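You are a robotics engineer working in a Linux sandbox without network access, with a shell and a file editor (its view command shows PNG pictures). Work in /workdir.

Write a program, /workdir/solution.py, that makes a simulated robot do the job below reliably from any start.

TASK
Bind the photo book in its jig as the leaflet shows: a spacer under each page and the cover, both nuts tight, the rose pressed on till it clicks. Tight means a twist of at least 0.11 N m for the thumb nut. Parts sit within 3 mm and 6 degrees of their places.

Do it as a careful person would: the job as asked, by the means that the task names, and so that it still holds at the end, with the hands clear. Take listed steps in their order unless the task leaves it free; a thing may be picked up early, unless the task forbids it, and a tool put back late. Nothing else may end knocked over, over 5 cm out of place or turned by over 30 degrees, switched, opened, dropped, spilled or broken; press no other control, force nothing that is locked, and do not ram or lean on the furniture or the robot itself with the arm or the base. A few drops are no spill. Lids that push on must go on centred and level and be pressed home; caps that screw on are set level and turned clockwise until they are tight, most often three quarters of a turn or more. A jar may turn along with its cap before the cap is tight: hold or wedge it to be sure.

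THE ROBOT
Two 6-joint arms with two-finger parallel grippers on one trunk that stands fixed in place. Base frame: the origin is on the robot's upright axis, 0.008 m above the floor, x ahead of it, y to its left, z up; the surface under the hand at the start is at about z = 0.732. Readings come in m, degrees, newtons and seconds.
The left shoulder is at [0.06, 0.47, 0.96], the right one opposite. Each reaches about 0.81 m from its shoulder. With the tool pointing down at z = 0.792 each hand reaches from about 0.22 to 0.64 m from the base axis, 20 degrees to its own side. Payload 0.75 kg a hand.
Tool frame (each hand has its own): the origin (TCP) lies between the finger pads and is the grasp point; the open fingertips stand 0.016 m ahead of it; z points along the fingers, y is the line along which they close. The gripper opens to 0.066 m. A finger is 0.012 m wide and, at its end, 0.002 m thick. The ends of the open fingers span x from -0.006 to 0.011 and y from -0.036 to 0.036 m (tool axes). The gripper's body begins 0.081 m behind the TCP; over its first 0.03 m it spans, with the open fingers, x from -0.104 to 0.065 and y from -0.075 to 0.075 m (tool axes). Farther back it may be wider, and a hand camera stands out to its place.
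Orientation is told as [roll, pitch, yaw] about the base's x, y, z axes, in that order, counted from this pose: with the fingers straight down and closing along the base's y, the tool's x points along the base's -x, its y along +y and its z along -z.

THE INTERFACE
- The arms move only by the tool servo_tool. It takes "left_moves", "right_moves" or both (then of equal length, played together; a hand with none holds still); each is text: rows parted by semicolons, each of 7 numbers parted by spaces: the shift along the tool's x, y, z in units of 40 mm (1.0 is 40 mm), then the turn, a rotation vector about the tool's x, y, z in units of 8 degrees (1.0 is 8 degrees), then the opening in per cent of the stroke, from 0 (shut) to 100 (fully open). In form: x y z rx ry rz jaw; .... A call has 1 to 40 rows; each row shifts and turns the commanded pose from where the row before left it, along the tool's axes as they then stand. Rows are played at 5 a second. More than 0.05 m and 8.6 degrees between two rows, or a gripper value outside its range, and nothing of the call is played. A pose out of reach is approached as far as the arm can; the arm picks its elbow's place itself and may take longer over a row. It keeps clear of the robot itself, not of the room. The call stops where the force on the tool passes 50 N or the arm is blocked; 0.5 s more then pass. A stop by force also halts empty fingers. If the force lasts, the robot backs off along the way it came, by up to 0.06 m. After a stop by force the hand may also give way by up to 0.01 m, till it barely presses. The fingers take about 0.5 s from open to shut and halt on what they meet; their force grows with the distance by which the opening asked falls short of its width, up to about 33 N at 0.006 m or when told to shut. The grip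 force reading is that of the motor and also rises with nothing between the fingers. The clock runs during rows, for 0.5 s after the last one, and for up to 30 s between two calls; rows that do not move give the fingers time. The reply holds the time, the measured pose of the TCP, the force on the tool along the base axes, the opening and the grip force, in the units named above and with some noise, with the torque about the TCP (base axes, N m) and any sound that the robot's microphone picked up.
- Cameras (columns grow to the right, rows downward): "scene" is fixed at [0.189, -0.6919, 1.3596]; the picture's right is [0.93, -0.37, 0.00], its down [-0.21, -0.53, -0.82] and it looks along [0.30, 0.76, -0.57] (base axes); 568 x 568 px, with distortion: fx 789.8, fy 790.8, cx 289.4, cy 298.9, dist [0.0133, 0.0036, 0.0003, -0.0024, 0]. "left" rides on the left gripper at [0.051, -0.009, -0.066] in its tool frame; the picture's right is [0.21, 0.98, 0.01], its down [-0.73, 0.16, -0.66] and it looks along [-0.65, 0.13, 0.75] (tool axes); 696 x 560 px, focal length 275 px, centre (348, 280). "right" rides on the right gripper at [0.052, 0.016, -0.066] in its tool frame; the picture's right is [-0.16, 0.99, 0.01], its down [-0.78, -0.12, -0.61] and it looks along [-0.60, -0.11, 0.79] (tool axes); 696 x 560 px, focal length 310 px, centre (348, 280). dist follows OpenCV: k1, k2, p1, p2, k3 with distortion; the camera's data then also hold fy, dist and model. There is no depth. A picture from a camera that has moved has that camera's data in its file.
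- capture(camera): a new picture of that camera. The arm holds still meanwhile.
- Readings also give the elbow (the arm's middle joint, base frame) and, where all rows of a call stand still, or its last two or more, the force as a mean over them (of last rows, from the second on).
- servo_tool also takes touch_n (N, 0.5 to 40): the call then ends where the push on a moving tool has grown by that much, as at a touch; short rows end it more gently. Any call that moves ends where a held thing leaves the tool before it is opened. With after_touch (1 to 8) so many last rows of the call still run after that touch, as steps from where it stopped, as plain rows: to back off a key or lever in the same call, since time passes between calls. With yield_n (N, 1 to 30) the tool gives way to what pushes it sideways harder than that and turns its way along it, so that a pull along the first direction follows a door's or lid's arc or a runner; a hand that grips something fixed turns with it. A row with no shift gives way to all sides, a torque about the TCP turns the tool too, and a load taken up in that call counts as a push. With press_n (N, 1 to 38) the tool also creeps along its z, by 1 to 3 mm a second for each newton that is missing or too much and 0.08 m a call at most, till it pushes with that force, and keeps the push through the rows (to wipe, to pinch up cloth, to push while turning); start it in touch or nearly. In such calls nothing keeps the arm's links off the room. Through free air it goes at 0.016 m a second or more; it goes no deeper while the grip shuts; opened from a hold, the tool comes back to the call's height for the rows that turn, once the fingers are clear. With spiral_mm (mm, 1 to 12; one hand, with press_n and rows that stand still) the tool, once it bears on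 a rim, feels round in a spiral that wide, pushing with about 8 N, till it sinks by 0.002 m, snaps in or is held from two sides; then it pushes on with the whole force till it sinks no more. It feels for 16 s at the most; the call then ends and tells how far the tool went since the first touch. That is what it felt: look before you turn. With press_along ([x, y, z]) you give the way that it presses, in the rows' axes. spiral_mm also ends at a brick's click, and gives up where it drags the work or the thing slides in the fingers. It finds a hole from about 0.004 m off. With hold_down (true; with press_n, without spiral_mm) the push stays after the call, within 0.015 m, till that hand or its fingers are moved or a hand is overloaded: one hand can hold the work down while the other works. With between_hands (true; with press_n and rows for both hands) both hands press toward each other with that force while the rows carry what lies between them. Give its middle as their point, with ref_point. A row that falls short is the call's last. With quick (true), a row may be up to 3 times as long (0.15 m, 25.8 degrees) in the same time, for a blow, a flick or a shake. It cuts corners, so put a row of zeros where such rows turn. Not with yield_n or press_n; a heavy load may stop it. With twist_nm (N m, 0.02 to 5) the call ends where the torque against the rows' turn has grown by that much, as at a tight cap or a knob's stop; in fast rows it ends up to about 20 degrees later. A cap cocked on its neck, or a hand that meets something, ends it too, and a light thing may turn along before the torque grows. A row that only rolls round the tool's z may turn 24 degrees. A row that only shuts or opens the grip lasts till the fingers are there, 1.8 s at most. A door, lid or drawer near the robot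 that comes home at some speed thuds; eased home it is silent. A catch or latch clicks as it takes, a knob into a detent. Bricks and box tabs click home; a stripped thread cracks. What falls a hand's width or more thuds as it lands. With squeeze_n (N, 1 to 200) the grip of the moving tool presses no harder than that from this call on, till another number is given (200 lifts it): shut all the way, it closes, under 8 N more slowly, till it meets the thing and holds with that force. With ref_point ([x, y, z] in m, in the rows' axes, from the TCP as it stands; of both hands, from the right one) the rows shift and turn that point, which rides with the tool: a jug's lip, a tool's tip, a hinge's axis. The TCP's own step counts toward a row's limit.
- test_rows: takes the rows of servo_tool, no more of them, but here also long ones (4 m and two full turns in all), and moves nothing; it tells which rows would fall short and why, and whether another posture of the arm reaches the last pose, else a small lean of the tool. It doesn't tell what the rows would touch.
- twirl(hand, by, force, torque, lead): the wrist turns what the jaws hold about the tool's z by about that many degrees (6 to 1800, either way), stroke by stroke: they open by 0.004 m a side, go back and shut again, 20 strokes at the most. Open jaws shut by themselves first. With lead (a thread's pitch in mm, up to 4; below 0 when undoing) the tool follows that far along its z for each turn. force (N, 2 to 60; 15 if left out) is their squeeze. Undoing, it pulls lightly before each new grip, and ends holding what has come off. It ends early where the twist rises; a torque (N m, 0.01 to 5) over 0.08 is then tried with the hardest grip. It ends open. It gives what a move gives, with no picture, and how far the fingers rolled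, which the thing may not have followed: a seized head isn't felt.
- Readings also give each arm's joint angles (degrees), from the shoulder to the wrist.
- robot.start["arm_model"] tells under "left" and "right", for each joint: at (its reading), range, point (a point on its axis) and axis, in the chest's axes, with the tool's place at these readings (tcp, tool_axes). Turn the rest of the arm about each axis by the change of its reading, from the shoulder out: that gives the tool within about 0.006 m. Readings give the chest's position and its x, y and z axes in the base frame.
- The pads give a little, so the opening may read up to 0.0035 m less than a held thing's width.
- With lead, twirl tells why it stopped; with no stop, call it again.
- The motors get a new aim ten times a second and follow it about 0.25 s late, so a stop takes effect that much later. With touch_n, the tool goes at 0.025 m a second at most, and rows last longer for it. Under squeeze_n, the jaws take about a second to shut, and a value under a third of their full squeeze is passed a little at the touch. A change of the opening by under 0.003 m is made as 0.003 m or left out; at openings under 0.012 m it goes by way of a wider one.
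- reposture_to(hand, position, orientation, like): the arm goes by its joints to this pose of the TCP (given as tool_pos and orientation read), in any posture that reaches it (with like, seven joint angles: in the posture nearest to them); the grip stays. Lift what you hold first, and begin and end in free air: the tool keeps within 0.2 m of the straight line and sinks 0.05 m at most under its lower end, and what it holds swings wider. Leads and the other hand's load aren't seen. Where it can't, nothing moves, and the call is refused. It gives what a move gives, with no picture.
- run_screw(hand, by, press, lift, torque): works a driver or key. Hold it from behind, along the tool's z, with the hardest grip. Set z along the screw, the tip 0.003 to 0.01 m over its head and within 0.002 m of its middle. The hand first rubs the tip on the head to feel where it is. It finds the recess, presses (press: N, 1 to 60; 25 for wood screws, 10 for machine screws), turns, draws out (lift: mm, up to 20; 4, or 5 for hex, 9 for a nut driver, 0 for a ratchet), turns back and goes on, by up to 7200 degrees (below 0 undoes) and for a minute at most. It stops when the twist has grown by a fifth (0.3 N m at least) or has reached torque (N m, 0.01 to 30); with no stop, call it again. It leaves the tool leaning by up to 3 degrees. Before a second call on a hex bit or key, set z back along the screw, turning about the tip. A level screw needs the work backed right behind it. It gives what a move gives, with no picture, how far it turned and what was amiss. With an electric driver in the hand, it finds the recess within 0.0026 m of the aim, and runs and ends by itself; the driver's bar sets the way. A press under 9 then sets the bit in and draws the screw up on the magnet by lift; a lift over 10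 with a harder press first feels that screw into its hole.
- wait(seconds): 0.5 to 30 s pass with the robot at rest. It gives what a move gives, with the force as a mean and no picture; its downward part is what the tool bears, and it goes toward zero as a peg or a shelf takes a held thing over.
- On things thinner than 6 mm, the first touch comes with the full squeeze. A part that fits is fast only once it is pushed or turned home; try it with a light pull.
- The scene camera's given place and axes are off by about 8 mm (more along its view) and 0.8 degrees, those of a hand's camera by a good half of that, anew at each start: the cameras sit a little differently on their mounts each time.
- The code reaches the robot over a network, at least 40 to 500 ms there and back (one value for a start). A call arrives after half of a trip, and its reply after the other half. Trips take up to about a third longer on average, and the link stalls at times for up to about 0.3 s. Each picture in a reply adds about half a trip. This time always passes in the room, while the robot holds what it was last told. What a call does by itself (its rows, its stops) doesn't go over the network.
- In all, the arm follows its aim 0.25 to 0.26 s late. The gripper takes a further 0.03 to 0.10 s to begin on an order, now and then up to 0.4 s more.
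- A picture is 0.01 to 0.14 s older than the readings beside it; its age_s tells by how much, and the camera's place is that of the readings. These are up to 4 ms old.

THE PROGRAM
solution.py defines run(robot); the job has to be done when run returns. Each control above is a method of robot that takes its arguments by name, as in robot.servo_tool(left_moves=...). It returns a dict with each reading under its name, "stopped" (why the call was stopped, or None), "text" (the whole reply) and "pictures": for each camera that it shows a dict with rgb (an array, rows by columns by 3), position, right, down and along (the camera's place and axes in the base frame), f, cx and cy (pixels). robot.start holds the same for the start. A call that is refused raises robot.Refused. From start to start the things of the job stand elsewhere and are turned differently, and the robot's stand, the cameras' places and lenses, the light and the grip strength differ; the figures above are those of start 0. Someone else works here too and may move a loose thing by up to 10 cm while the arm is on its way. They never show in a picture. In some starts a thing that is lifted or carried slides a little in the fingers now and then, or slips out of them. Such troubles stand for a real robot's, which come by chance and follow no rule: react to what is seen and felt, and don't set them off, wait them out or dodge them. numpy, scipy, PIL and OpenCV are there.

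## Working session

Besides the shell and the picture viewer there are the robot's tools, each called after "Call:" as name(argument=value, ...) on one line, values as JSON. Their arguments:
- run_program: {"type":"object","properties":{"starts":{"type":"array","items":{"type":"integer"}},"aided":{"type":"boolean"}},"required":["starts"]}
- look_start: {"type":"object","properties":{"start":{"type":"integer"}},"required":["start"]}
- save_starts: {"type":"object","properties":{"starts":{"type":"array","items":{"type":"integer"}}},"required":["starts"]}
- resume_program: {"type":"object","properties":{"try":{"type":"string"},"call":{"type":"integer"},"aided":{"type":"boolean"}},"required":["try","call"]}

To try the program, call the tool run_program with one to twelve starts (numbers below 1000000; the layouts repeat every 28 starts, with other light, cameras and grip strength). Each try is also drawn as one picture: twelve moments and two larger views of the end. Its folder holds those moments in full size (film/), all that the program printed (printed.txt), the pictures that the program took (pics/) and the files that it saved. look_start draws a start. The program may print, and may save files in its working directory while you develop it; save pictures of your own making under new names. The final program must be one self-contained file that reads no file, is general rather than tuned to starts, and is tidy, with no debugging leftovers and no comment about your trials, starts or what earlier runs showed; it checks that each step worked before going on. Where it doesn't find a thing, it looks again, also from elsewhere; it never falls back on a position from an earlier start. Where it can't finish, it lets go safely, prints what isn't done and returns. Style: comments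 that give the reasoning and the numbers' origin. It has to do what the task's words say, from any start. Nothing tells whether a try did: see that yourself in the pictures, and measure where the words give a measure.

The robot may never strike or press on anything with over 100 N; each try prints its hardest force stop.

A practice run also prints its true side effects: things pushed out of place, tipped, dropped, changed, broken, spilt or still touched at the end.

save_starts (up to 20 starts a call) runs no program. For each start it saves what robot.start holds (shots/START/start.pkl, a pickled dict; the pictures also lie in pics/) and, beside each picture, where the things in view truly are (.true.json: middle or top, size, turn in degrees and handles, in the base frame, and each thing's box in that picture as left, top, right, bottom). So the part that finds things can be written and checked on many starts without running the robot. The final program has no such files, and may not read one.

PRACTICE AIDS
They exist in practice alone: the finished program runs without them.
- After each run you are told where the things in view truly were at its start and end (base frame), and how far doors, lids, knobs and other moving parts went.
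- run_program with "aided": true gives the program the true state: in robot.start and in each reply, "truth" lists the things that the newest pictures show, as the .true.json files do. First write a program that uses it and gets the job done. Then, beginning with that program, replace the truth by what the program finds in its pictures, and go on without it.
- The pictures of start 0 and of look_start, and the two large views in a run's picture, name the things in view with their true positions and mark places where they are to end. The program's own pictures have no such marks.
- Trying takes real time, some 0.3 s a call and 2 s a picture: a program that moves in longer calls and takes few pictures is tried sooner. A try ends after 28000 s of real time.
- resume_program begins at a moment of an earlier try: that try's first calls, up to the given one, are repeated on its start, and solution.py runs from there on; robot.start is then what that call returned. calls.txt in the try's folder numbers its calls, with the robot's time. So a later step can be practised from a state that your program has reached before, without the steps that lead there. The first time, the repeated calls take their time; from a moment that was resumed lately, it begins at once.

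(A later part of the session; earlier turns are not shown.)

```bash
cd /workdir && ls && wc -l src/*.py && cat build.sh && cat src/a_kin.py src/b_view.py
```

```text
__pycache__
an12.py
build.sh
cal5.pkl
dev.py
e3.py
e4.py
e5.py
e6.py
e7.py
exp2.py
exp2r.py
fake.py
fing.py
fitk.py
h.py
hy.py
hy2.py
hy3.py
hy4.py
jigpx.py
kf.py
kf2.py
kin.py
lag.py
log.pkl
meas.py
mkstate.py
mont.py
pics
replay.py
runs
sfm.py
shots
simarm.py
sm.py
solution.py
src
st7.py
start0
state2.pkl
stiff.py
t.py
t2.py
tr.py
v
  175 src/a_kin.py
  164 src/b_view.py
  115 src/c_fit.py
  193 src/d_arm.py
   31 src/e_survey.py
   22 src/f_parts.py
   63 src/g_seek.py
  763 total
#!/bin/bash
# build.sh [extra files]
cd /workdir; cat src/*.py "$@" > solution.py; python -m py_compile solution.py
"""Binds the photo book: five spacers, four pages, the cover, two nuts and the rose.

The holes are only about a millimetre wider than the posts, while the arms' readings are
off by millimetres and degrees. So the program first looks round with both hand cameras and
works out, from the pictures alone, the joints' zero errors and the cameras' true mounts.
From then on every part is measured by fitting its edges to close pictures: on its rest, in
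the fingers, and again on the book.

Lengths are in metres and angles in radians unless a name or a comment says otherwise.
A pose is a 4 x 4 matrix.
"""
import cv2
import numpy as np
from scipy import fft, ndimage, sparse
from scipy.spatial.transform import Rotation

MM = 0.001
DEG = np.pi / 180
UP = np.array([0.0, 0.0, 1.0])


class Trouble(Exception):
    """A step did not work; the caller looks again and tries anew."""


# ------------------------------------------------------------------------------- poses

def rot(vector):
    return cv2.Rodrigues(np.asarray(vector, float))[0]


def rx(a):
    return rot([a, 0, 0])


def ry(a):
    return rot([0, a, 0])


def rz(a):
    return rot([0, 0, a])


def turn_of(R):
    return Rotation.from_matrix(R).as_rotvec()


def pose(p=(0, 0, 0), R=np.eye(3)):
    T = np.eye(4)
    T[:3, :3], T[:3, 3] = R, p
    return T


def inv(T):
    return pose(-T[:3, 3] @ T[:3, :3], T[:3, :3].T)


def put(T, points):
    """Points of T's own frame, told in the frame that T is told in."""
    return np.asarray(points) @ T[:3, :3].T + T[:3, 3]


def nudged(T, step):
    """T shifted by step[:3] and turned about its own origin by step[3:6]."""
    return pose(T[:3, 3] + step[:3], rot(step[3:6]) @ T[:3, :3])


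def gap(A, B):
    """The step that takes pose A to pose B."""
    return np.r_[B[:3, 3] - A[:3, 3], turn_of(B[:3, :3] @ A[:3, :3].T)]


def raised(T, height):
    return pose(T[:3, 3] + UP * height, T[:3, :3])


def heading(T):
    return np.arctan2(T[1, 0], T[0, 0])


def lean(T):
    return np.arccos(np.clip(T[2, 2], -1, 1))


def levelled(T):
    return pose(T[:3, 3], rz(heading(T)))


def wrap(angle):
    return (angle + np.pi) % (2 * np.pi) - np.pi


def norm(v):
    return np.linalg.norm(v, axis=-1)


# -------------------------------------------------------------------------- kinematics

class Chain:
    """One arm: waist, shoulder, elbow and a wrist whose three axes meet in a point."""

    KINK = np.arctan2(0.06, 0.30)       # the upper arm's bend, as arm_model's points show it
    FLANGE = ry(90 * DEG)

    def __init__(self, start, side):
        model = start["arm_model"][side]
        chest = pose(start["chest position"], np.array(start["chest axes"]).T)
        points = put(chest, model["point"])
        self.first = chest @ pose(model["tcp"], rot(turn_of(np.array(model["tool_axes"]).T)))
        self.shoulder = points[1]
        self.upper = norm(points[3] - points[1])
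        self.fore = norm(points[5] - points[3])
        self.hand = norm(self.first[:3, 3] - points[5])
        self.given_mount = inv(self.first) @ given_pose(start["pictures"][side])
        # Six joint zero errors, the camera mount's error, the sag of shoulder, elbow and
        # wrist under the arm's own weight, and a shift of the whole arm.
        self.errors = np.zeros(18)

    def links(self, q):
        """A point on each joint's axis, the axes, and the tool's pose."""
        waist = rz(q[0])
        elbow = self.shoulder + (waist @ ry(q[1] + self.KINK))[:, 2] * self.upper
        fore = waist @ ry(q[1] + q[2] - 90 * DEG) @ rx(q[3])
        wrist = elbow + fore[:, 0] * self.fore
        R = fore @ ry(q[4]) @ rx(q[5]) @ self.FLANGE
        points = np.array([self.shoulder, self.shoulder, elbow, wrist, wrist, wrist])
        axes = np.array([UP, waist[:, 1], waist[:, 1], fore[:, 0], fore[:, 1], R[:, 2]])
        return points, axes, pose(wrist + R[:, 2] * self.hand, R)

    def forward(self, q):
        return self.links(q)[2]

    def jacobian(self, q):
        points, axes, T = self.links(q)
        return np.c_[np.cross(axes, T[:3, 3] - points), axes].T

    def backward(self, T):
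        """Joint angles for a tool pose (elbow up, wrist bent down), or None."""
        w = T[:3, 3] - T[:3, 2] * self.hand - self.shoulder
        c = (w @ w - self.upper ** 2 - self.fore ** 2) / (2 * self.upper * self.fore)
        if abs(c) > 1:
            return None
        bend = np.arccos(c)
        q0 = np.arctan2(w[1], w[0])
        q1 = (np.arctan2(np.hypot(w[0], w[1]), w[2]) - self.KINK
              - np.arctan2(self.fore * np.sin(bend), self.upper + self.fore * c))
        q2 = bend + self.KINK
        M = (rz(q0) @ ry(q1 + q2 - 90 * DEG)).T @ T[:3, :3] @ self.FLANGE.T
        return np.array([q0, q1, q2, np.arctan2(M[1, 0], -M[2, 0]),
                         np.arccos(np.clip(M[0, 0], -1, 1)), np.arctan2(M[0, 1], M[0, 2])])

    def misreading(self, q, errors):
        """True joint angles less those read: zero errors, and sag by the hand's lever."""
        points, axes, T = self.links(q)
        arm = T[:3, 3] - T[:3, 2] * self.hand / 2 - points
        lever = arm[:, 0] * axes[:, 1] - arm[:, 1] * axes[:, 0]
        return errors[:6] + lever * errors[[12, 12, 13, 14, 14, 14]]

    def tool(self, q, errors=None):
        """Where the tool truly is when the joints read q."""
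        errors = self.errors if errors is None else errors
        return pose(errors[15:]) @ self.forward(q + self.misreading(q, errors))

    def mount(self, errors=None):
        return nudged(self.given_mount, (self.errors if errors is None else errors)[6:12])

    def camera(self, q, errors=None):
        return self.tool(q, errors) @ self.mount(errors)

    def reading(self, T):
        """What the joints read when the tool truly is at T, or None."""
        q = self.backward(pose(-self.errors[15:]) @ T)
        return None if q is None else q - self.misreading(q - self.errors[:6], self.errors)


# ---------------------------------------------------------------------------- pictures

def given_pose(picture):
    axes = np.c_[picture["right"], picture["down"], picture["along"]]
    return pose(picture["position"], rot(turn_of(axes)))


# One finger in the tool's frame, its pad at y = 0 (mm, traced from pictures of the hand).
FINGER = np.array([[-2, 0, 16.5], [7.8, 0, 16.5], [-2, 2.6, 16.5], [7.8, 2.6, 16.5],
                   [-41, 10, -85], [21, 6, -45], [-41, 48, -85], [22, 29, -45], [19, 22, -26]]) * MM


class View:
    """A hand camera's picture, with the joint angles that it was taken at."""

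    def __init__(self, chain, picture, opening):
        self.chain, self.opening = chain, opening
        self.f = picture["f"]
        self.centre = np.array([picture["cx"], picture["cy"]]) - 0.5
        self.rgb = np.ascontiguousarray(picture["rgb"], np.uint8)
        if "dist" in picture:
            K = np.array([[self.f, 0, self.centre[0]], [0, self.f, self.centre[1]], [0, 0, 1]])
            lens = K.copy()
            lens[1, 1] = picture["fy"]
            self.rgb = cv2.undistort(self.rgb, lens, np.array(picture["dist"], float), None, K)
        self.q = chain.backward(given_pose(picture) @ inv(chain.given_mount))
        self.place()

    def place(self, slip=np.zeros(6)):
        """Works out the camera's pose, and the pixels that the fingers leave free."""
        mount = self.chain.mount()
        self.T = nudged(self.chain.camera(self.q), slip)
        self.tool = self.T @ inv(mount)
        hidden = np.zeros(self.rgb.shape[:2], np.uint8)
        for side in (1, -1):
            points = put(inv(mount), (FINGER + [0, self.opening / 2, 0]) * [1, side, 1])
            pixels = points[:, :2] / np.maximum(points[:, 2:], 2 * MM) * self.f + self.centre
            cv2.fillConvexPoly(hidden, cv2.convexHull(pixels.round().astype(np.int32)), 1)
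        self.free = (cv2.dilate(hidden, np.ones((7, 7))) == 0).astype(np.uint8)
        self.field = edge_field(self.rgb, self.free, 1.5)

    def pixels(self, points):
        p = put(inv(self.T), points)
        depth = p[..., 2:]
        return np.where(depth > 5 * MM, p[..., :2] / np.maximum(depth, MM) * self.f + self.centre, -99)

    def sees(self, pixels):
        return sample(self.free, pixels, cv2.INTER_NEAREST) > 0


def sample(image, pixels, how=cv2.INTER_LINEAR):
    grid = pixels if pixels.ndim == 3 else pixels[None]
    values = cv2.remap(image, grid.astype(np.float32), None, how)
    return values if pixels.ndim == 3 else values[0]


def level_grid(low, high, step, z):
    """Points of a level plane; the first index runs along x, the second along y."""
    x, y = np.meshgrid(np.arange(low[0], high[0], step), np.arange(low[1], high[1], step), indexing="ij")
    return np.stack([x, y, np.full_like(x, z)], -1)


# ------------------------------------------------------------------------- calibration

TABLE_GUESS = 0.732                     # the task's figure; good to a centimetre or two
BENCH = np.array([0.12, -0.48]), np.array([0.74, 0.44])     # what lies between the arms


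def shared_points(views):
    """Marks on the table that two pictures share: (picture, pixel) twice, and a rough place.

    The pictures are first laid flat on the table by the readings, so that a mark looks the
    same from every side and lies within a few centimetres of its partner.
    """
    step = 0.7 * MM
    grid = level_grid(*BENCH, step, TABLE_GUESS + 0.015)
    sift, found = cv2.SIFT_create(900, contrastThreshold=0.02), []
    for view in views:
        pixels = view.pixels(grid)
        sight = view.T[:3, 3] - grid
        usable = view.sees(pixels) & (sight[..., 2] > 0.5 * norm(sight))
        flat = sample(cv2.cvtColor(view.rgb, cv2.COLOR_RGB2GRAY), pixels)
        marks = sift.detect(flat, cv2.erode(usable.astype(np.uint8), np.ones((11, 11))))
        marks = list({m.pt: m for m in marks if m.size < 16}.values())
        for mark in marks:
            mark.angle = 0
        marks, looks = sift.compute(flat, marks)
        found.append((grid[0, 0] + step * np.reshape([(m.pt[1], m.pt[0], 0) for m in marks], (-1, 3)), looks))
    which, pixels, places = [], [], []
    for i, (here, looks) in enumerate(found):
        for j, (there, others) in enumerate(found[:i]):
            if min(len(here), len(there)) < 10:
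                continue
            near = (norm(here[:, None] - there) < 0.07).astype(np.uint8)
            pairs = np.reshape([(m[0].queryIdx, m[0].trainIdx)
                                for m in cv2.BFMatcher().knnMatch(looks, others, 2, near)
                                if len(m) == 2 and m[0].distance < 0.7 * m[1].distance], (-1, 2))
            if len(pairs) < 10:
                continue
            agree = cv2.findHomography(here[pairs[:, 0], :2] / MM, there[pairs[:, 1], :2] / MM, cv2.RANSAC, 5)[1]
            if agree.sum() < 10:
                continue
            for a, b in pairs[agree.ravel() > 0]:
                which.append((i, j))
                pixels.append((views[i].pixels(here[a]), views[j].pixels(there[b])))
                places.append((here[a] + there[b]) / 2)
    return np.array(which), np.array(pixels), np.array(places)


def calibrate(chains, views):
    """Bundle adjustment over both arms' errors. Returns the marks' places."""
    which, pixels, X = shared_points(views)
    if len(X) < 200:
        raise Trouble("the pictures share too few marks to calibrate the arms")
    n, size = len(views), len(chains[0].errors)
    shared = size * len(chains)
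    # Spreads: the task's figures for joints and mounts. Each picture may besides be a
    # little off by itself, being up to 0.14 s older than its readings.
    arm_spread = [1 * DEG] + [3 * DEG] * 5 + [8 * MM] * 3 + [0.4 * DEG] * 3 + [1 * DEG, 2 * DEG, 5 * DEG] + [3 * MM] * 3
    stiff = 1 / np.array(arm_spread * len(chains) + ([0.15 * MM] * 3 + [0.04 * DEG] * 3) * n) ** 2
    x = np.r_[np.concatenate([c.errors for c in chains]), np.zeros(6 * n)]
    focal = np.array([v.f for v in views])[which][..., None]
    rays = (pixels - np.array([v.centre for v in views])[which]) / focal
    for blur in (30, 20, 10, 6, 4, 2, 2, 1, 1, 0.5, 0.5, 0.3, 0.3, 0.3, 0.3, 0.3):
        cameras, D = [], np.c_[np.zeros((6 * n, shared)), np.eye(6 * n)]
        for i, view in enumerate(views):
            at = size * chains.index(view.chain)
            errors = x[at:at + size]
            T = view.chain.camera(view.q, errors)
            for k, e in enumerate(np.eye(size) * 1e-5):
                D[6 * i:6 * i + 6, at + k] = gap(T, view.chain.camera(view.q, errors + e)) / 1e-5
            cameras.append(nudged(T, x[shared + 6 * i:]))
        C = np.array(cameras)[which]
        d = X[:, None] - C[..., :3, 3]
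        Y = np.einsum("nki,nkij->nkj", d, C[..., :3, :3])
        depth = np.maximum(Y[..., 2:], 0.02)
        miss = (Y[..., :2] / depth - rays) * focal
        P = np.concatenate([np.broadcast_to(np.eye(2), (len(X), 2, 2, 2)), -(Y[..., :2] / depth)[..., None]], -1)
        error = norm(miss.reshape(-1, 4))
        weight = (1 / np.hypot(1, error / blur) / 0.3)[:, None, None]       # marks are good to 0.3 px
        JX = (P * (focal / depth * weight)[..., None]) @ C[..., :3, :3].swapaxes(-1, -2)
        JC = np.zeros((len(X), 4, 12))
        for k in (0, 1):
            JC[:, 2 * k:2 * k + 2, 6 * k:6 * k + 6] = np.concatenate([-JX[:, k], np.cross(JX[:, k], d[:, k, None])], -1)
        JX, r = JX.reshape(-1, 4, 3), (miss * weight).reshape(-1, 4, 1)
        # Each mark's place is eliminated on its own, which leaves a small dense system.
        solve_x = np.linalg.inv(JX.swapaxes(1, 2) @ JX + np.eye(3)) @ JX.swapaxes(1, 2)
        rest = np.eye(4) - JX @ solve_x
        columns = np.repeat((6 * which[..., None] + np.arange(6)).reshape(-1, 1, 12), 4, 1)
        A = sparse.csr_matrix(((rest @ JC).ravel(), columns.ravel(), np.arange(4 * len(X) + 1) * 12),
                              shape=(4 * len(X), 6 * n))
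        step = -np.linalg.solve(D.T @ (A.T @ A).toarray() @ D + np.diag(stiff),
                                D.T @ (A.T @ (rest @ r).ravel()) + stiff * x)
        X = X - (solve_x @ (r + JC @ (D @ step)[columns[:, 0], None]))[..., 0]
        x = x + step
    for k, chain in enumerate(chains):
        chain.errors = x[size * k:size * (k + 1)]
    for i, view in enumerate(views):
        view.place(x[shared + 6 * i:])
    if np.median(error) > 0.6:
        raise Trouble("the pictures do not agree with any calibration of the arms")
    return X[error < 0.5]
```

```bash
cd /workdir && cat src/c_fit.py src/d_arm.py
```

```text
# ------------------------------------------------------------- shapes and edge fitting

class Shape:
    """The edges of a part: upright boxes and cylinders, given in mm.

    A box is (x, y, half length, half width, bottom, top, shade), a cylinder is
    (x, y, radius, bottom, top, shade). Where bottom equals top it is only an outline.
    Shade is 1 for what is lighter than its surroundings, -1 for darker, 0 for either.
    """

    def __init__(self, boxes=(), cylinders=()):
        self.boxes, self.cylinders = list(boxes), list(cylinders)
        rows = []                       # point, tangent, outward, shade, > 0 on top and < 0 at the bottom
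        for x, y, a, b, bottom, top, shade in boxes:
            for out, reach, half in (((1, 0), a, b), ((-1, 0), a, b), ((0, 1), b, a), ((0, -1), b, a)):
                for t in np.linspace(1 - half, half - 1, int(4 + half / 2.5)):
                    for z in {bottom, top}:
                        rows.append([x + out[0] * reach - out[1] * t, y + out[1] * reach + out[0] * t, z,
                                     -out[1], out[0], 0, *out, 0, shade, 2 * z - bottom - top])
        for x, y, r, bottom, top, shade in cylinders:
            for a in np.linspace(0, 2 * np.pi, int(12 + 2.5 * r), endpoint=False):
                c, s = np.cos(a), np.sin(a)
                for z in {bottom, top}:
                    rows.append([x + r * c, y + r * s, z, -s, c, 0, c, s, 0, shade, 2 * z - bottom - top])
        self.rows = np.array(rows, float)

    def edges(self, eye):
        """The rows that can be seen from eye (mm, in the part's frame)."""
        facing = np.sum((eye - self.rows[:, :3]) * self.rows[:, 6:9], 1) > 0
        rows = self.rows.copy()
        rows[facing & (rows[:, 10] > 0), 9] = 0         # beyond this edge lies the part's own side
        rows = [rows[facing | (rows[:, 10] >= 0)]]
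        for x, y, r, bottom, top, shade in self.cylinders:
            away = np.hypot(eye[0] - x, eye[1] - y)
            if top > bottom and away > 1.5 * r:
                for a in np.arctan2(eye[1] - y, eye[0] - x) + np.array([1, -1]) * np.arccos(r / away):
                    c, s = np.cos(a), np.sin(a)
                    rows.append([[x + r * c, y + r * s, z, 0, 0, 1, c, s, 0, shade, 0]
                                 for z in np.arange(bottom + 0.5, top, 2)])
        return np.vstack(rows)


def find_edges(view, shape, T, scale, reach):
    """Seeks the picture's edge across each edge point of the shape, up to reach (m) away.

    Gives the points, their normals in the picture, where along these the edges lie (px),
    how far that is from the shape (px), and how clear each edge is (0 to 1).
    """
    rows = shape.edges(put(inv(T), view.T[:3, 3]) / (MM * scale))
    at, ahead, out = (view.pixels(put(T, (rows[:, :3] + d) * MM * scale))
                      for d in (0, rows[:, 3:6] / 10, rows[:, 6:9] / 10))
    seen = view.sees(at)
    rows, at, tangent, out = rows[seen], at[seen], (ahead - at)[seen], (out - at)[seen]
    if len(rows) == 0:
        return None
    tangent /= norm(tangent)[:, None] + 1e-9
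    normal = tangent[:, ::-1] * [1, -1]
    normal *= np.where(np.sum(normal * out, 1) < 0, -1, 1)[:, None]
    span = max(1.5, reach * view.f / norm(view.T[:3, 3] - T[:3, 3]))
    steps = np.arange(-int(2 * span) - 3, int(2 * span) + 4) / 2
    line = at[:, None] + steps[:, None] * normal[:, None]
    profile = sum(sample(view.rgb, line + k * tangent[:, None]).astype(float) for k in (-1.5, -0.5, 0.5, 1.5)) / 4
    slope = profile[:, 2:] - profile[:, :-2]
    steep = norm(slope) / np.sqrt(3)
    # An edge between two dark things counts for more than the same step between light ones.
    strength = steep / np.sqrt((profile[:, 1:-1].mean(-1) + 15) / 128)
    peak = ((steep[:, 1:-1] >= steep[:, 2:]) & (steep[:, 1:-1] > steep[:, :-2])
            & (slope[:, 1:-1].sum(-1) * rows[:, 9:10] <= 0) & view.sees(line)[:, 2:-2])
    merit = peak * np.minimum(strength[:, 1:-1], 25) * np.exp(-(steps[2:-2] / span) ** 2)
    i, k = np.arange(len(rows)), merit.argmax(1) + 1
    a, b, c = steep[i, k - 1], steep[i, k], steep[i, k + 1]
    off = steps[k + 1] + np.clip((a - c) / np.minimum(a - 2 * b + c, -1e-6) / 4, -0.25, 0.25)
    clear = np.clip((strength[i, k] - 2) / 5, 0, 1) * peak[i, k - 1]        # the grain is 1 to 2 levels
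    return rows[:, :3] * MM, normal, np.sum(normal * at, 1) + off, off, clear


class Fit:
    """A shape's pose, refined until its edges lie on those of the pictures.

    spread tells how far the pose may be from its first guess, along and about the part's own
    axes, and in scale. quality is the share of the edge points in view that found an edge.
    """

    def __init__(self, views, shape, T, scale, spread, reaches=(4, 2.5, 1.5, 1, 0.7)):
        guess, first_scale = T, scale
        axes = np.eye(7)
        axes[:3, :3] = axes[3:6, 3:6] = T[:3, :3]
        prior = axes @ np.diag(1 / np.square(spread)) @ axes.T
        for reach in reaches:
            found = [(v, find_edges(v, shape, T, scale, reach * MM)) for v in views]
            for soften in (1, 0.5, 0.25):
                H, g = prior.copy(), prior @ np.r_[gap(guess, T), scale - first_scale]
                for view, edges in found:
                    if edges is None:
                        continue
                    points, normal, target, _, clear = edges
                    arm = points @ T[:3, :3].T
                    p = put(inv(view.T), arm * scale + T[:3, 3])
                    flat = np.sum(normal * p[:, :2], 1) / p[:, 2]
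                    miss = flat * view.f + normal @ view.centre - target
                    J = (np.c_[normal, -flat] * view.f / p[:, 2:]) @ view.T[:3, :3].T
                    J = np.c_[J, np.cross(arm * scale, J), np.sum(J * arm, 1)]
                    blur = np.maximum(0.5, soften * reach * MM * view.f / p[:, 2])
                    weight = clear / (1 + (miss / blur) ** 2) ** 2
                    H += (J.T * weight) @ J
                    g += (J.T * weight) @ miss
                step = -np.linalg.solve(H, g)
                T, scale = nudged(T, step), scale + step[6]
        self.T, self.scale = T, scale
        found = [find_edges(v, shape, T, scale, 0) for v in views]
        hits = np.concatenate([[0]] + [e[4] * np.exp(-(e[3] / 1.2) ** 4) for e in found if e is not None])
        self.seen = len(hits) / len(shape.rows)
        self.quality = hits.mean() * min(1, self.seen / 0.3)


# ------------------------------------------------------------------------------ motion

DOWN = np.diag([-1.0, 1.0, -1.0])       # the tool's axes at roll = pitch = yaw = 0
STROKE = 66 * MM
ROUNDING = np.array([0.03 * MM] * 3 + [0.03 * DEG] * 3)     # readings come in 0.1 mm and 0.1 degrees
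# Joint ranges, some degrees inside arm_model's, and clear of the stretched elbow and wrist.
LOWEST = np.array([-150, -40, 27, -150, 14, -170]) * DEG
HIGHEST = np.array([150, 67, 150, 150, 120, 170]) * DEG


def tool_axes(yaw, tilt):
    """Fingers down, then leant about the line they close along; tilt > 0 raises the camera."""
    return rz(yaw) @ DOWN @ ry(tilt)


def room(q):
    """How far a posture is from the nearest end of a joint's range; below 0 it is past it."""
    return -1.0 if q is None else min(np.min(q - LOWEST), np.min(HIGHEST - q))


class Slack:
    """Kalman filter for the play between each joint's aim and its reading.

    Friction holds a soft joint still until its aim is some way off: (aim - reading) lies in
    a band, and at the band's edge while the joint turns. At the shoulder that band is worth
    2 cm of height. A motor's torque tells where in the band its joint stands. The state is
    the bands' middles, their half widths, the chance error of the pose last commanded, and
    the places in the bands where the torques read zero, six numbers each.
    """

    # Figures of this type of arm, from sweeping each joint to and fro.
    SCATTER = np.array([0.44 * MM] * 3 + [0.18 * DEG] * 3)          # its repeatability
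    HALF = np.array([0.16, 0.88, 0.38, 0.14, 0.2, 0.14]) * DEG
    SOFT = np.array([0, 0.27, 0.35, 1.2, 0.64, 0]) * DEG            # per N m
    TORQUE_DOUBT = np.array([9, 0.1, 0.06, 0.02, 0.045, 9]) * DEG   # waist and roll drown in noise

    def __init__(self):
        self.x = np.r_[np.zeros(6), self.HALF, np.zeros(12)]
        self.P = np.diag(np.r_[1.5 * self.HALF, 0.2 * self.HALF, self.SCATTER, 0.3 * self.HALF] ** 2)

    def age(self, travel, kept):
        """The bands drift as the posture changes (rad); a move keeps a share of the chance error."""
        keep = np.r_[np.ones(12), kept, np.ones(6)]
        drift = np.r_[self.HALF * [0.1, 0.3, 0.3, 0.3, 0.5, 0.3], self.HALF * 0.05, np.zeros(6), self.HALF * 0.05]
        fresh = travel * drift ** 2 + (1 - keep ** 2) * np.tile(self.SCATTER, 4) ** 2
        self.x *= keep
        self.P = self.P * np.outer(keep, keep) + np.diag(fresh)

    def learn(self, lag, ways, torques, to_joints):
        """ways is 1 or -1 for each joint that was last dragged forward or back, else 0."""
        one, none = np.eye(6), np.zeros((6, 6))
        rounding = (to_joints * ROUNDING) @ (to_joints * ROUNDING).T
        self.weigh(np.c_[one, none, to_joints, one], lag - self.SOFT * torques, rounding + np.diag(self.TORQUE_DOUBT ** 2))
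        place = (lag - self.x[:6] - to_joints @ self.x[12:18]) / self.x[6:12]
        ways = np.where(abs(place) > 1, np.sign(place), ways)
        used = (ways * place > 0.6) | ((ways != 0) & (self.SOFT == 0))
        doubt = rounding + np.diag((0.3 * np.minimum(self.HALF, 0.3 * DEG)) ** 2)
        self.weigh(np.c_[one, np.diag(ways), to_joints, none][used], lag[used], doubt[used][:, used])
        self.x[6:12] = np.maximum(self.x[6:12], 0.4 * self.HALF)

    def weigh(self, H, measured, doubt):
        S = H @ self.P @ H.T + doubt
        gain = np.linalg.solve(S, H @ self.P).T
        self.x += gain @ (measured - H @ self.x)
        self.P -= gain @ S @ gain.T


class Arm:
    """Moves one arm so that its readings, not its commands, arrive where they should."""

    def __init__(self, robot, side):
        self.robot, self.side = robot, side
        self.sign = 1 if side == "left" else -1
        self.chain = Chain(robot.start, side)
        self.slack, self.dice = Slack(), np.random.default_rng(0)
        self.read(robot.start)
        self.command, self.jaw = self.chain.forward(self.q), self.opening

    def read(self, reply):
        axes = Rotation.from_euler("xyz", reply[self.side + "_orientation"], degrees=True).as_matrix()
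        self.q = self.chain.backward(pose(reply[self.side + "_tool_pos"], axes @ DOWN))
        self.opening = reply[self.side + "_opening"]
        self.reply = reply

    @property
    def T(self):
        return self.chain.tool(self.q)

    @property
    def aim(self):
        return self.chain.backward(self.command)

    def torques(self):
        """The motors' torques. The torque reading shows the wrist's; the force then gives the rest."""
        J = self.chain.jacobian(self.q)
        force, wrist = -np.array(self.reply[self.side + "_contact_force"]), -J[3:, 3:].T @ self.reply[self.side + "_torque"]
        return J.T @ np.r_[force, np.linalg.solve(J[3:, 3:].T, wrist - J[:3, 3:].T @ force)]

    def play(self, poses, **options):
        """Sends commanded poses as rows, which the robot takes to 0.1 mm and 0.01 degrees."""
        rows = []
        for T in poses:
            step = gap(self.command, T)
            for left in range(1 + int(max(norm(step[:3]) / (44 * MM), norm(step[3:]) / (8 * DEG))), 0, -1):
                move = inv(self.command) @ T
                shift = np.round(move[:3, 3] / left / MM, 1)
                turn = np.round(turn_of(move[:3, :3]) / left / DEG, 2)
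                self.command = self.command @ pose(shift * MM, rot(turn * DEG))
                numbers = [*shift / 40, *turn / 8, np.clip(100 * self.jaw / STROKE, 0, 100)]
                rows.append(" ".join(f"{n:.5f}" for n in numbers))
        for first in range(0, len(rows), 40):
            moves = {self.side + "_moves": ";".join(rows[first:first + 40])}
            self.read(self.robot.servo_tool(**moves, **options))
            if self.reply["stopped"] or "out of reach" in self.reply["text"]:
                self.command = self.chain.forward(self.q)       # the robot starts anew from here
                raise Trouble(f"the {self.side} arm stopped short: {self.reply['stopped'] or 'out of reach'}")

    def follow(self, path, learn=True, **options):
        """Leads the readings along a path of postures, each aim ahead by its joint's play."""
        # Every row scatters anew, which shakes a slow joint ahead by about that scatter.
        to_joints = np.linalg.inv(self.chain.jacobian(path[-1]))
        shaken = np.minimum(norm(to_joints * Slack.SCATTER), 0.6 * self.slack.x[6:12])
        middle, half = self.slack.x[:6], self.slack.x[6:12] - shaken
        first, last, lag, ways, poses = self.q, self.q, self.aim - self.q, np.zeros(6), []
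        for q in path:
            turning = abs(q - last) > 0.05 * DEG
            ways = np.where(turning, np.sign(q - last), ways)
            lag = np.where(turning, middle + ways * half, lag)
            last = np.where(turning, q, last)
            poses.append(self.chain.forward(q + lag))
        self.slack.age(norm((last - first)[:3]) + norm((last - first)[3:]) / 4, np.zeros(6))
        self.play(poses + poses[-1:], **options)
        if learn:
            self.slack.learn(self.aim - self.q, ways * (Slack.SOFT > 0), self.torques(), to_joints)

    def posture(self, T):
        q = self.chain.reading(T)
        if room(q) < -2 * DEG:
            raise Trouble(f"a pose is out of the {self.side} arm's reach")
        return q

    def swing(self, q):
        """Goes to a posture by the joints, without dipping on the way."""
        here, there = self.chain.forward(self.q), self.chain.forward(q)
        path = []
        for s in eased(max(norm(there[:3, 3] - here[:3, 3]) / (25 * MM), np.max(abs(q - self.q)) / (5 * DEG))):
            between = self.q + s * (q - self.q)
            T = self.chain.forward(between)
            lifted = self.chain.backward(raised(T, here[2, 3] + s * (there[2, 3] - here[2, 3]) - T[2, 3]))
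            path.append(lifted if room(lifted) > -3 * DEG else between)
        self.follow(path)

    def glide(self, T, learn=True):
        """Goes straight to a true pose, to a millimetre or two."""
        here, step = self.T, gap(self.T, T)
        shares = eased(max(norm(step[:3]) / (8 * MM), norm(step[3:]) / (4 * DEG)))
        self.follow([self.posture(nudged(here, s * step)) for s in shares], learn)

    def nudge(self, T, learn=True):
        """One small correction toward a true pose.

        It only shifts the command, since a turn would add its own scatter. Shifts are tried
        on many likely versions of the joints' play, and the one that does best is sent.
        """
        J = self.chain.jacobian(self.q)
        to_joints, wanted = np.linalg.inv(J), gap(self.T, T)
        self.slack.age(0.01, np.repeat([0.45, 0.995], 3))
        x = self.dice.multivariate_normal(np.zeros(24), self.slack.P, 40, check_valid="ignore")
        x = self.slack.x + np.r_[x, -x]
        pull = self.aim - self.q - x[:, :6] - x[:, 12:18] @ to_joints.T
        weights = np.array([1, 1, 0.4, 15 * MM, 15 * MM, 35 * MM])     # a turn counts by its lever
        best = self.dice.normal(size=(20, 3)) * [4 * MM, 4 * MM, 10 * MM] + wanted[:3]
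        for _ in range(6):
            shifts = self.dice.multivariate_normal(best.mean(0), 2 * np.cov(best.T), 250, check_valid="ignore")
            drive = pull + (shifts @ to_joints[:, :3].T)[:, None]
            moved = drive - np.clip(drive, -x[:, 6:12], x[:, 6:12])
            best = shifts[np.argsort(np.sum(((moved @ J.T - wanted) * weights) ** 2, (1, 2)))[:20]]
        before = self.q
        self.play([nudged(self.command, np.r_[best[0], 0, 0, 0])] * 2)
        if learn:
            dragged = abs(self.q - before) > 0.02 * DEG + 4.5 * norm(to_joints * ROUNDING)
            self.slack.learn(self.aim - self.q, np.sign(self.q - before) * dragged, self.torques(), to_joints)

    def look(self):
        picture = self.robot.capture(camera=self.side)["pictures"][self.side]
        return View(self.chain, picture, self.opening)


def eased(rows):
    """Shares of a move, from above 0 to 1, that begin and end slowly so that nothing swings over."""
    return (1 - np.cos(np.linspace(0, np.pi, 6 + int(rows))[1:])) / 2
```

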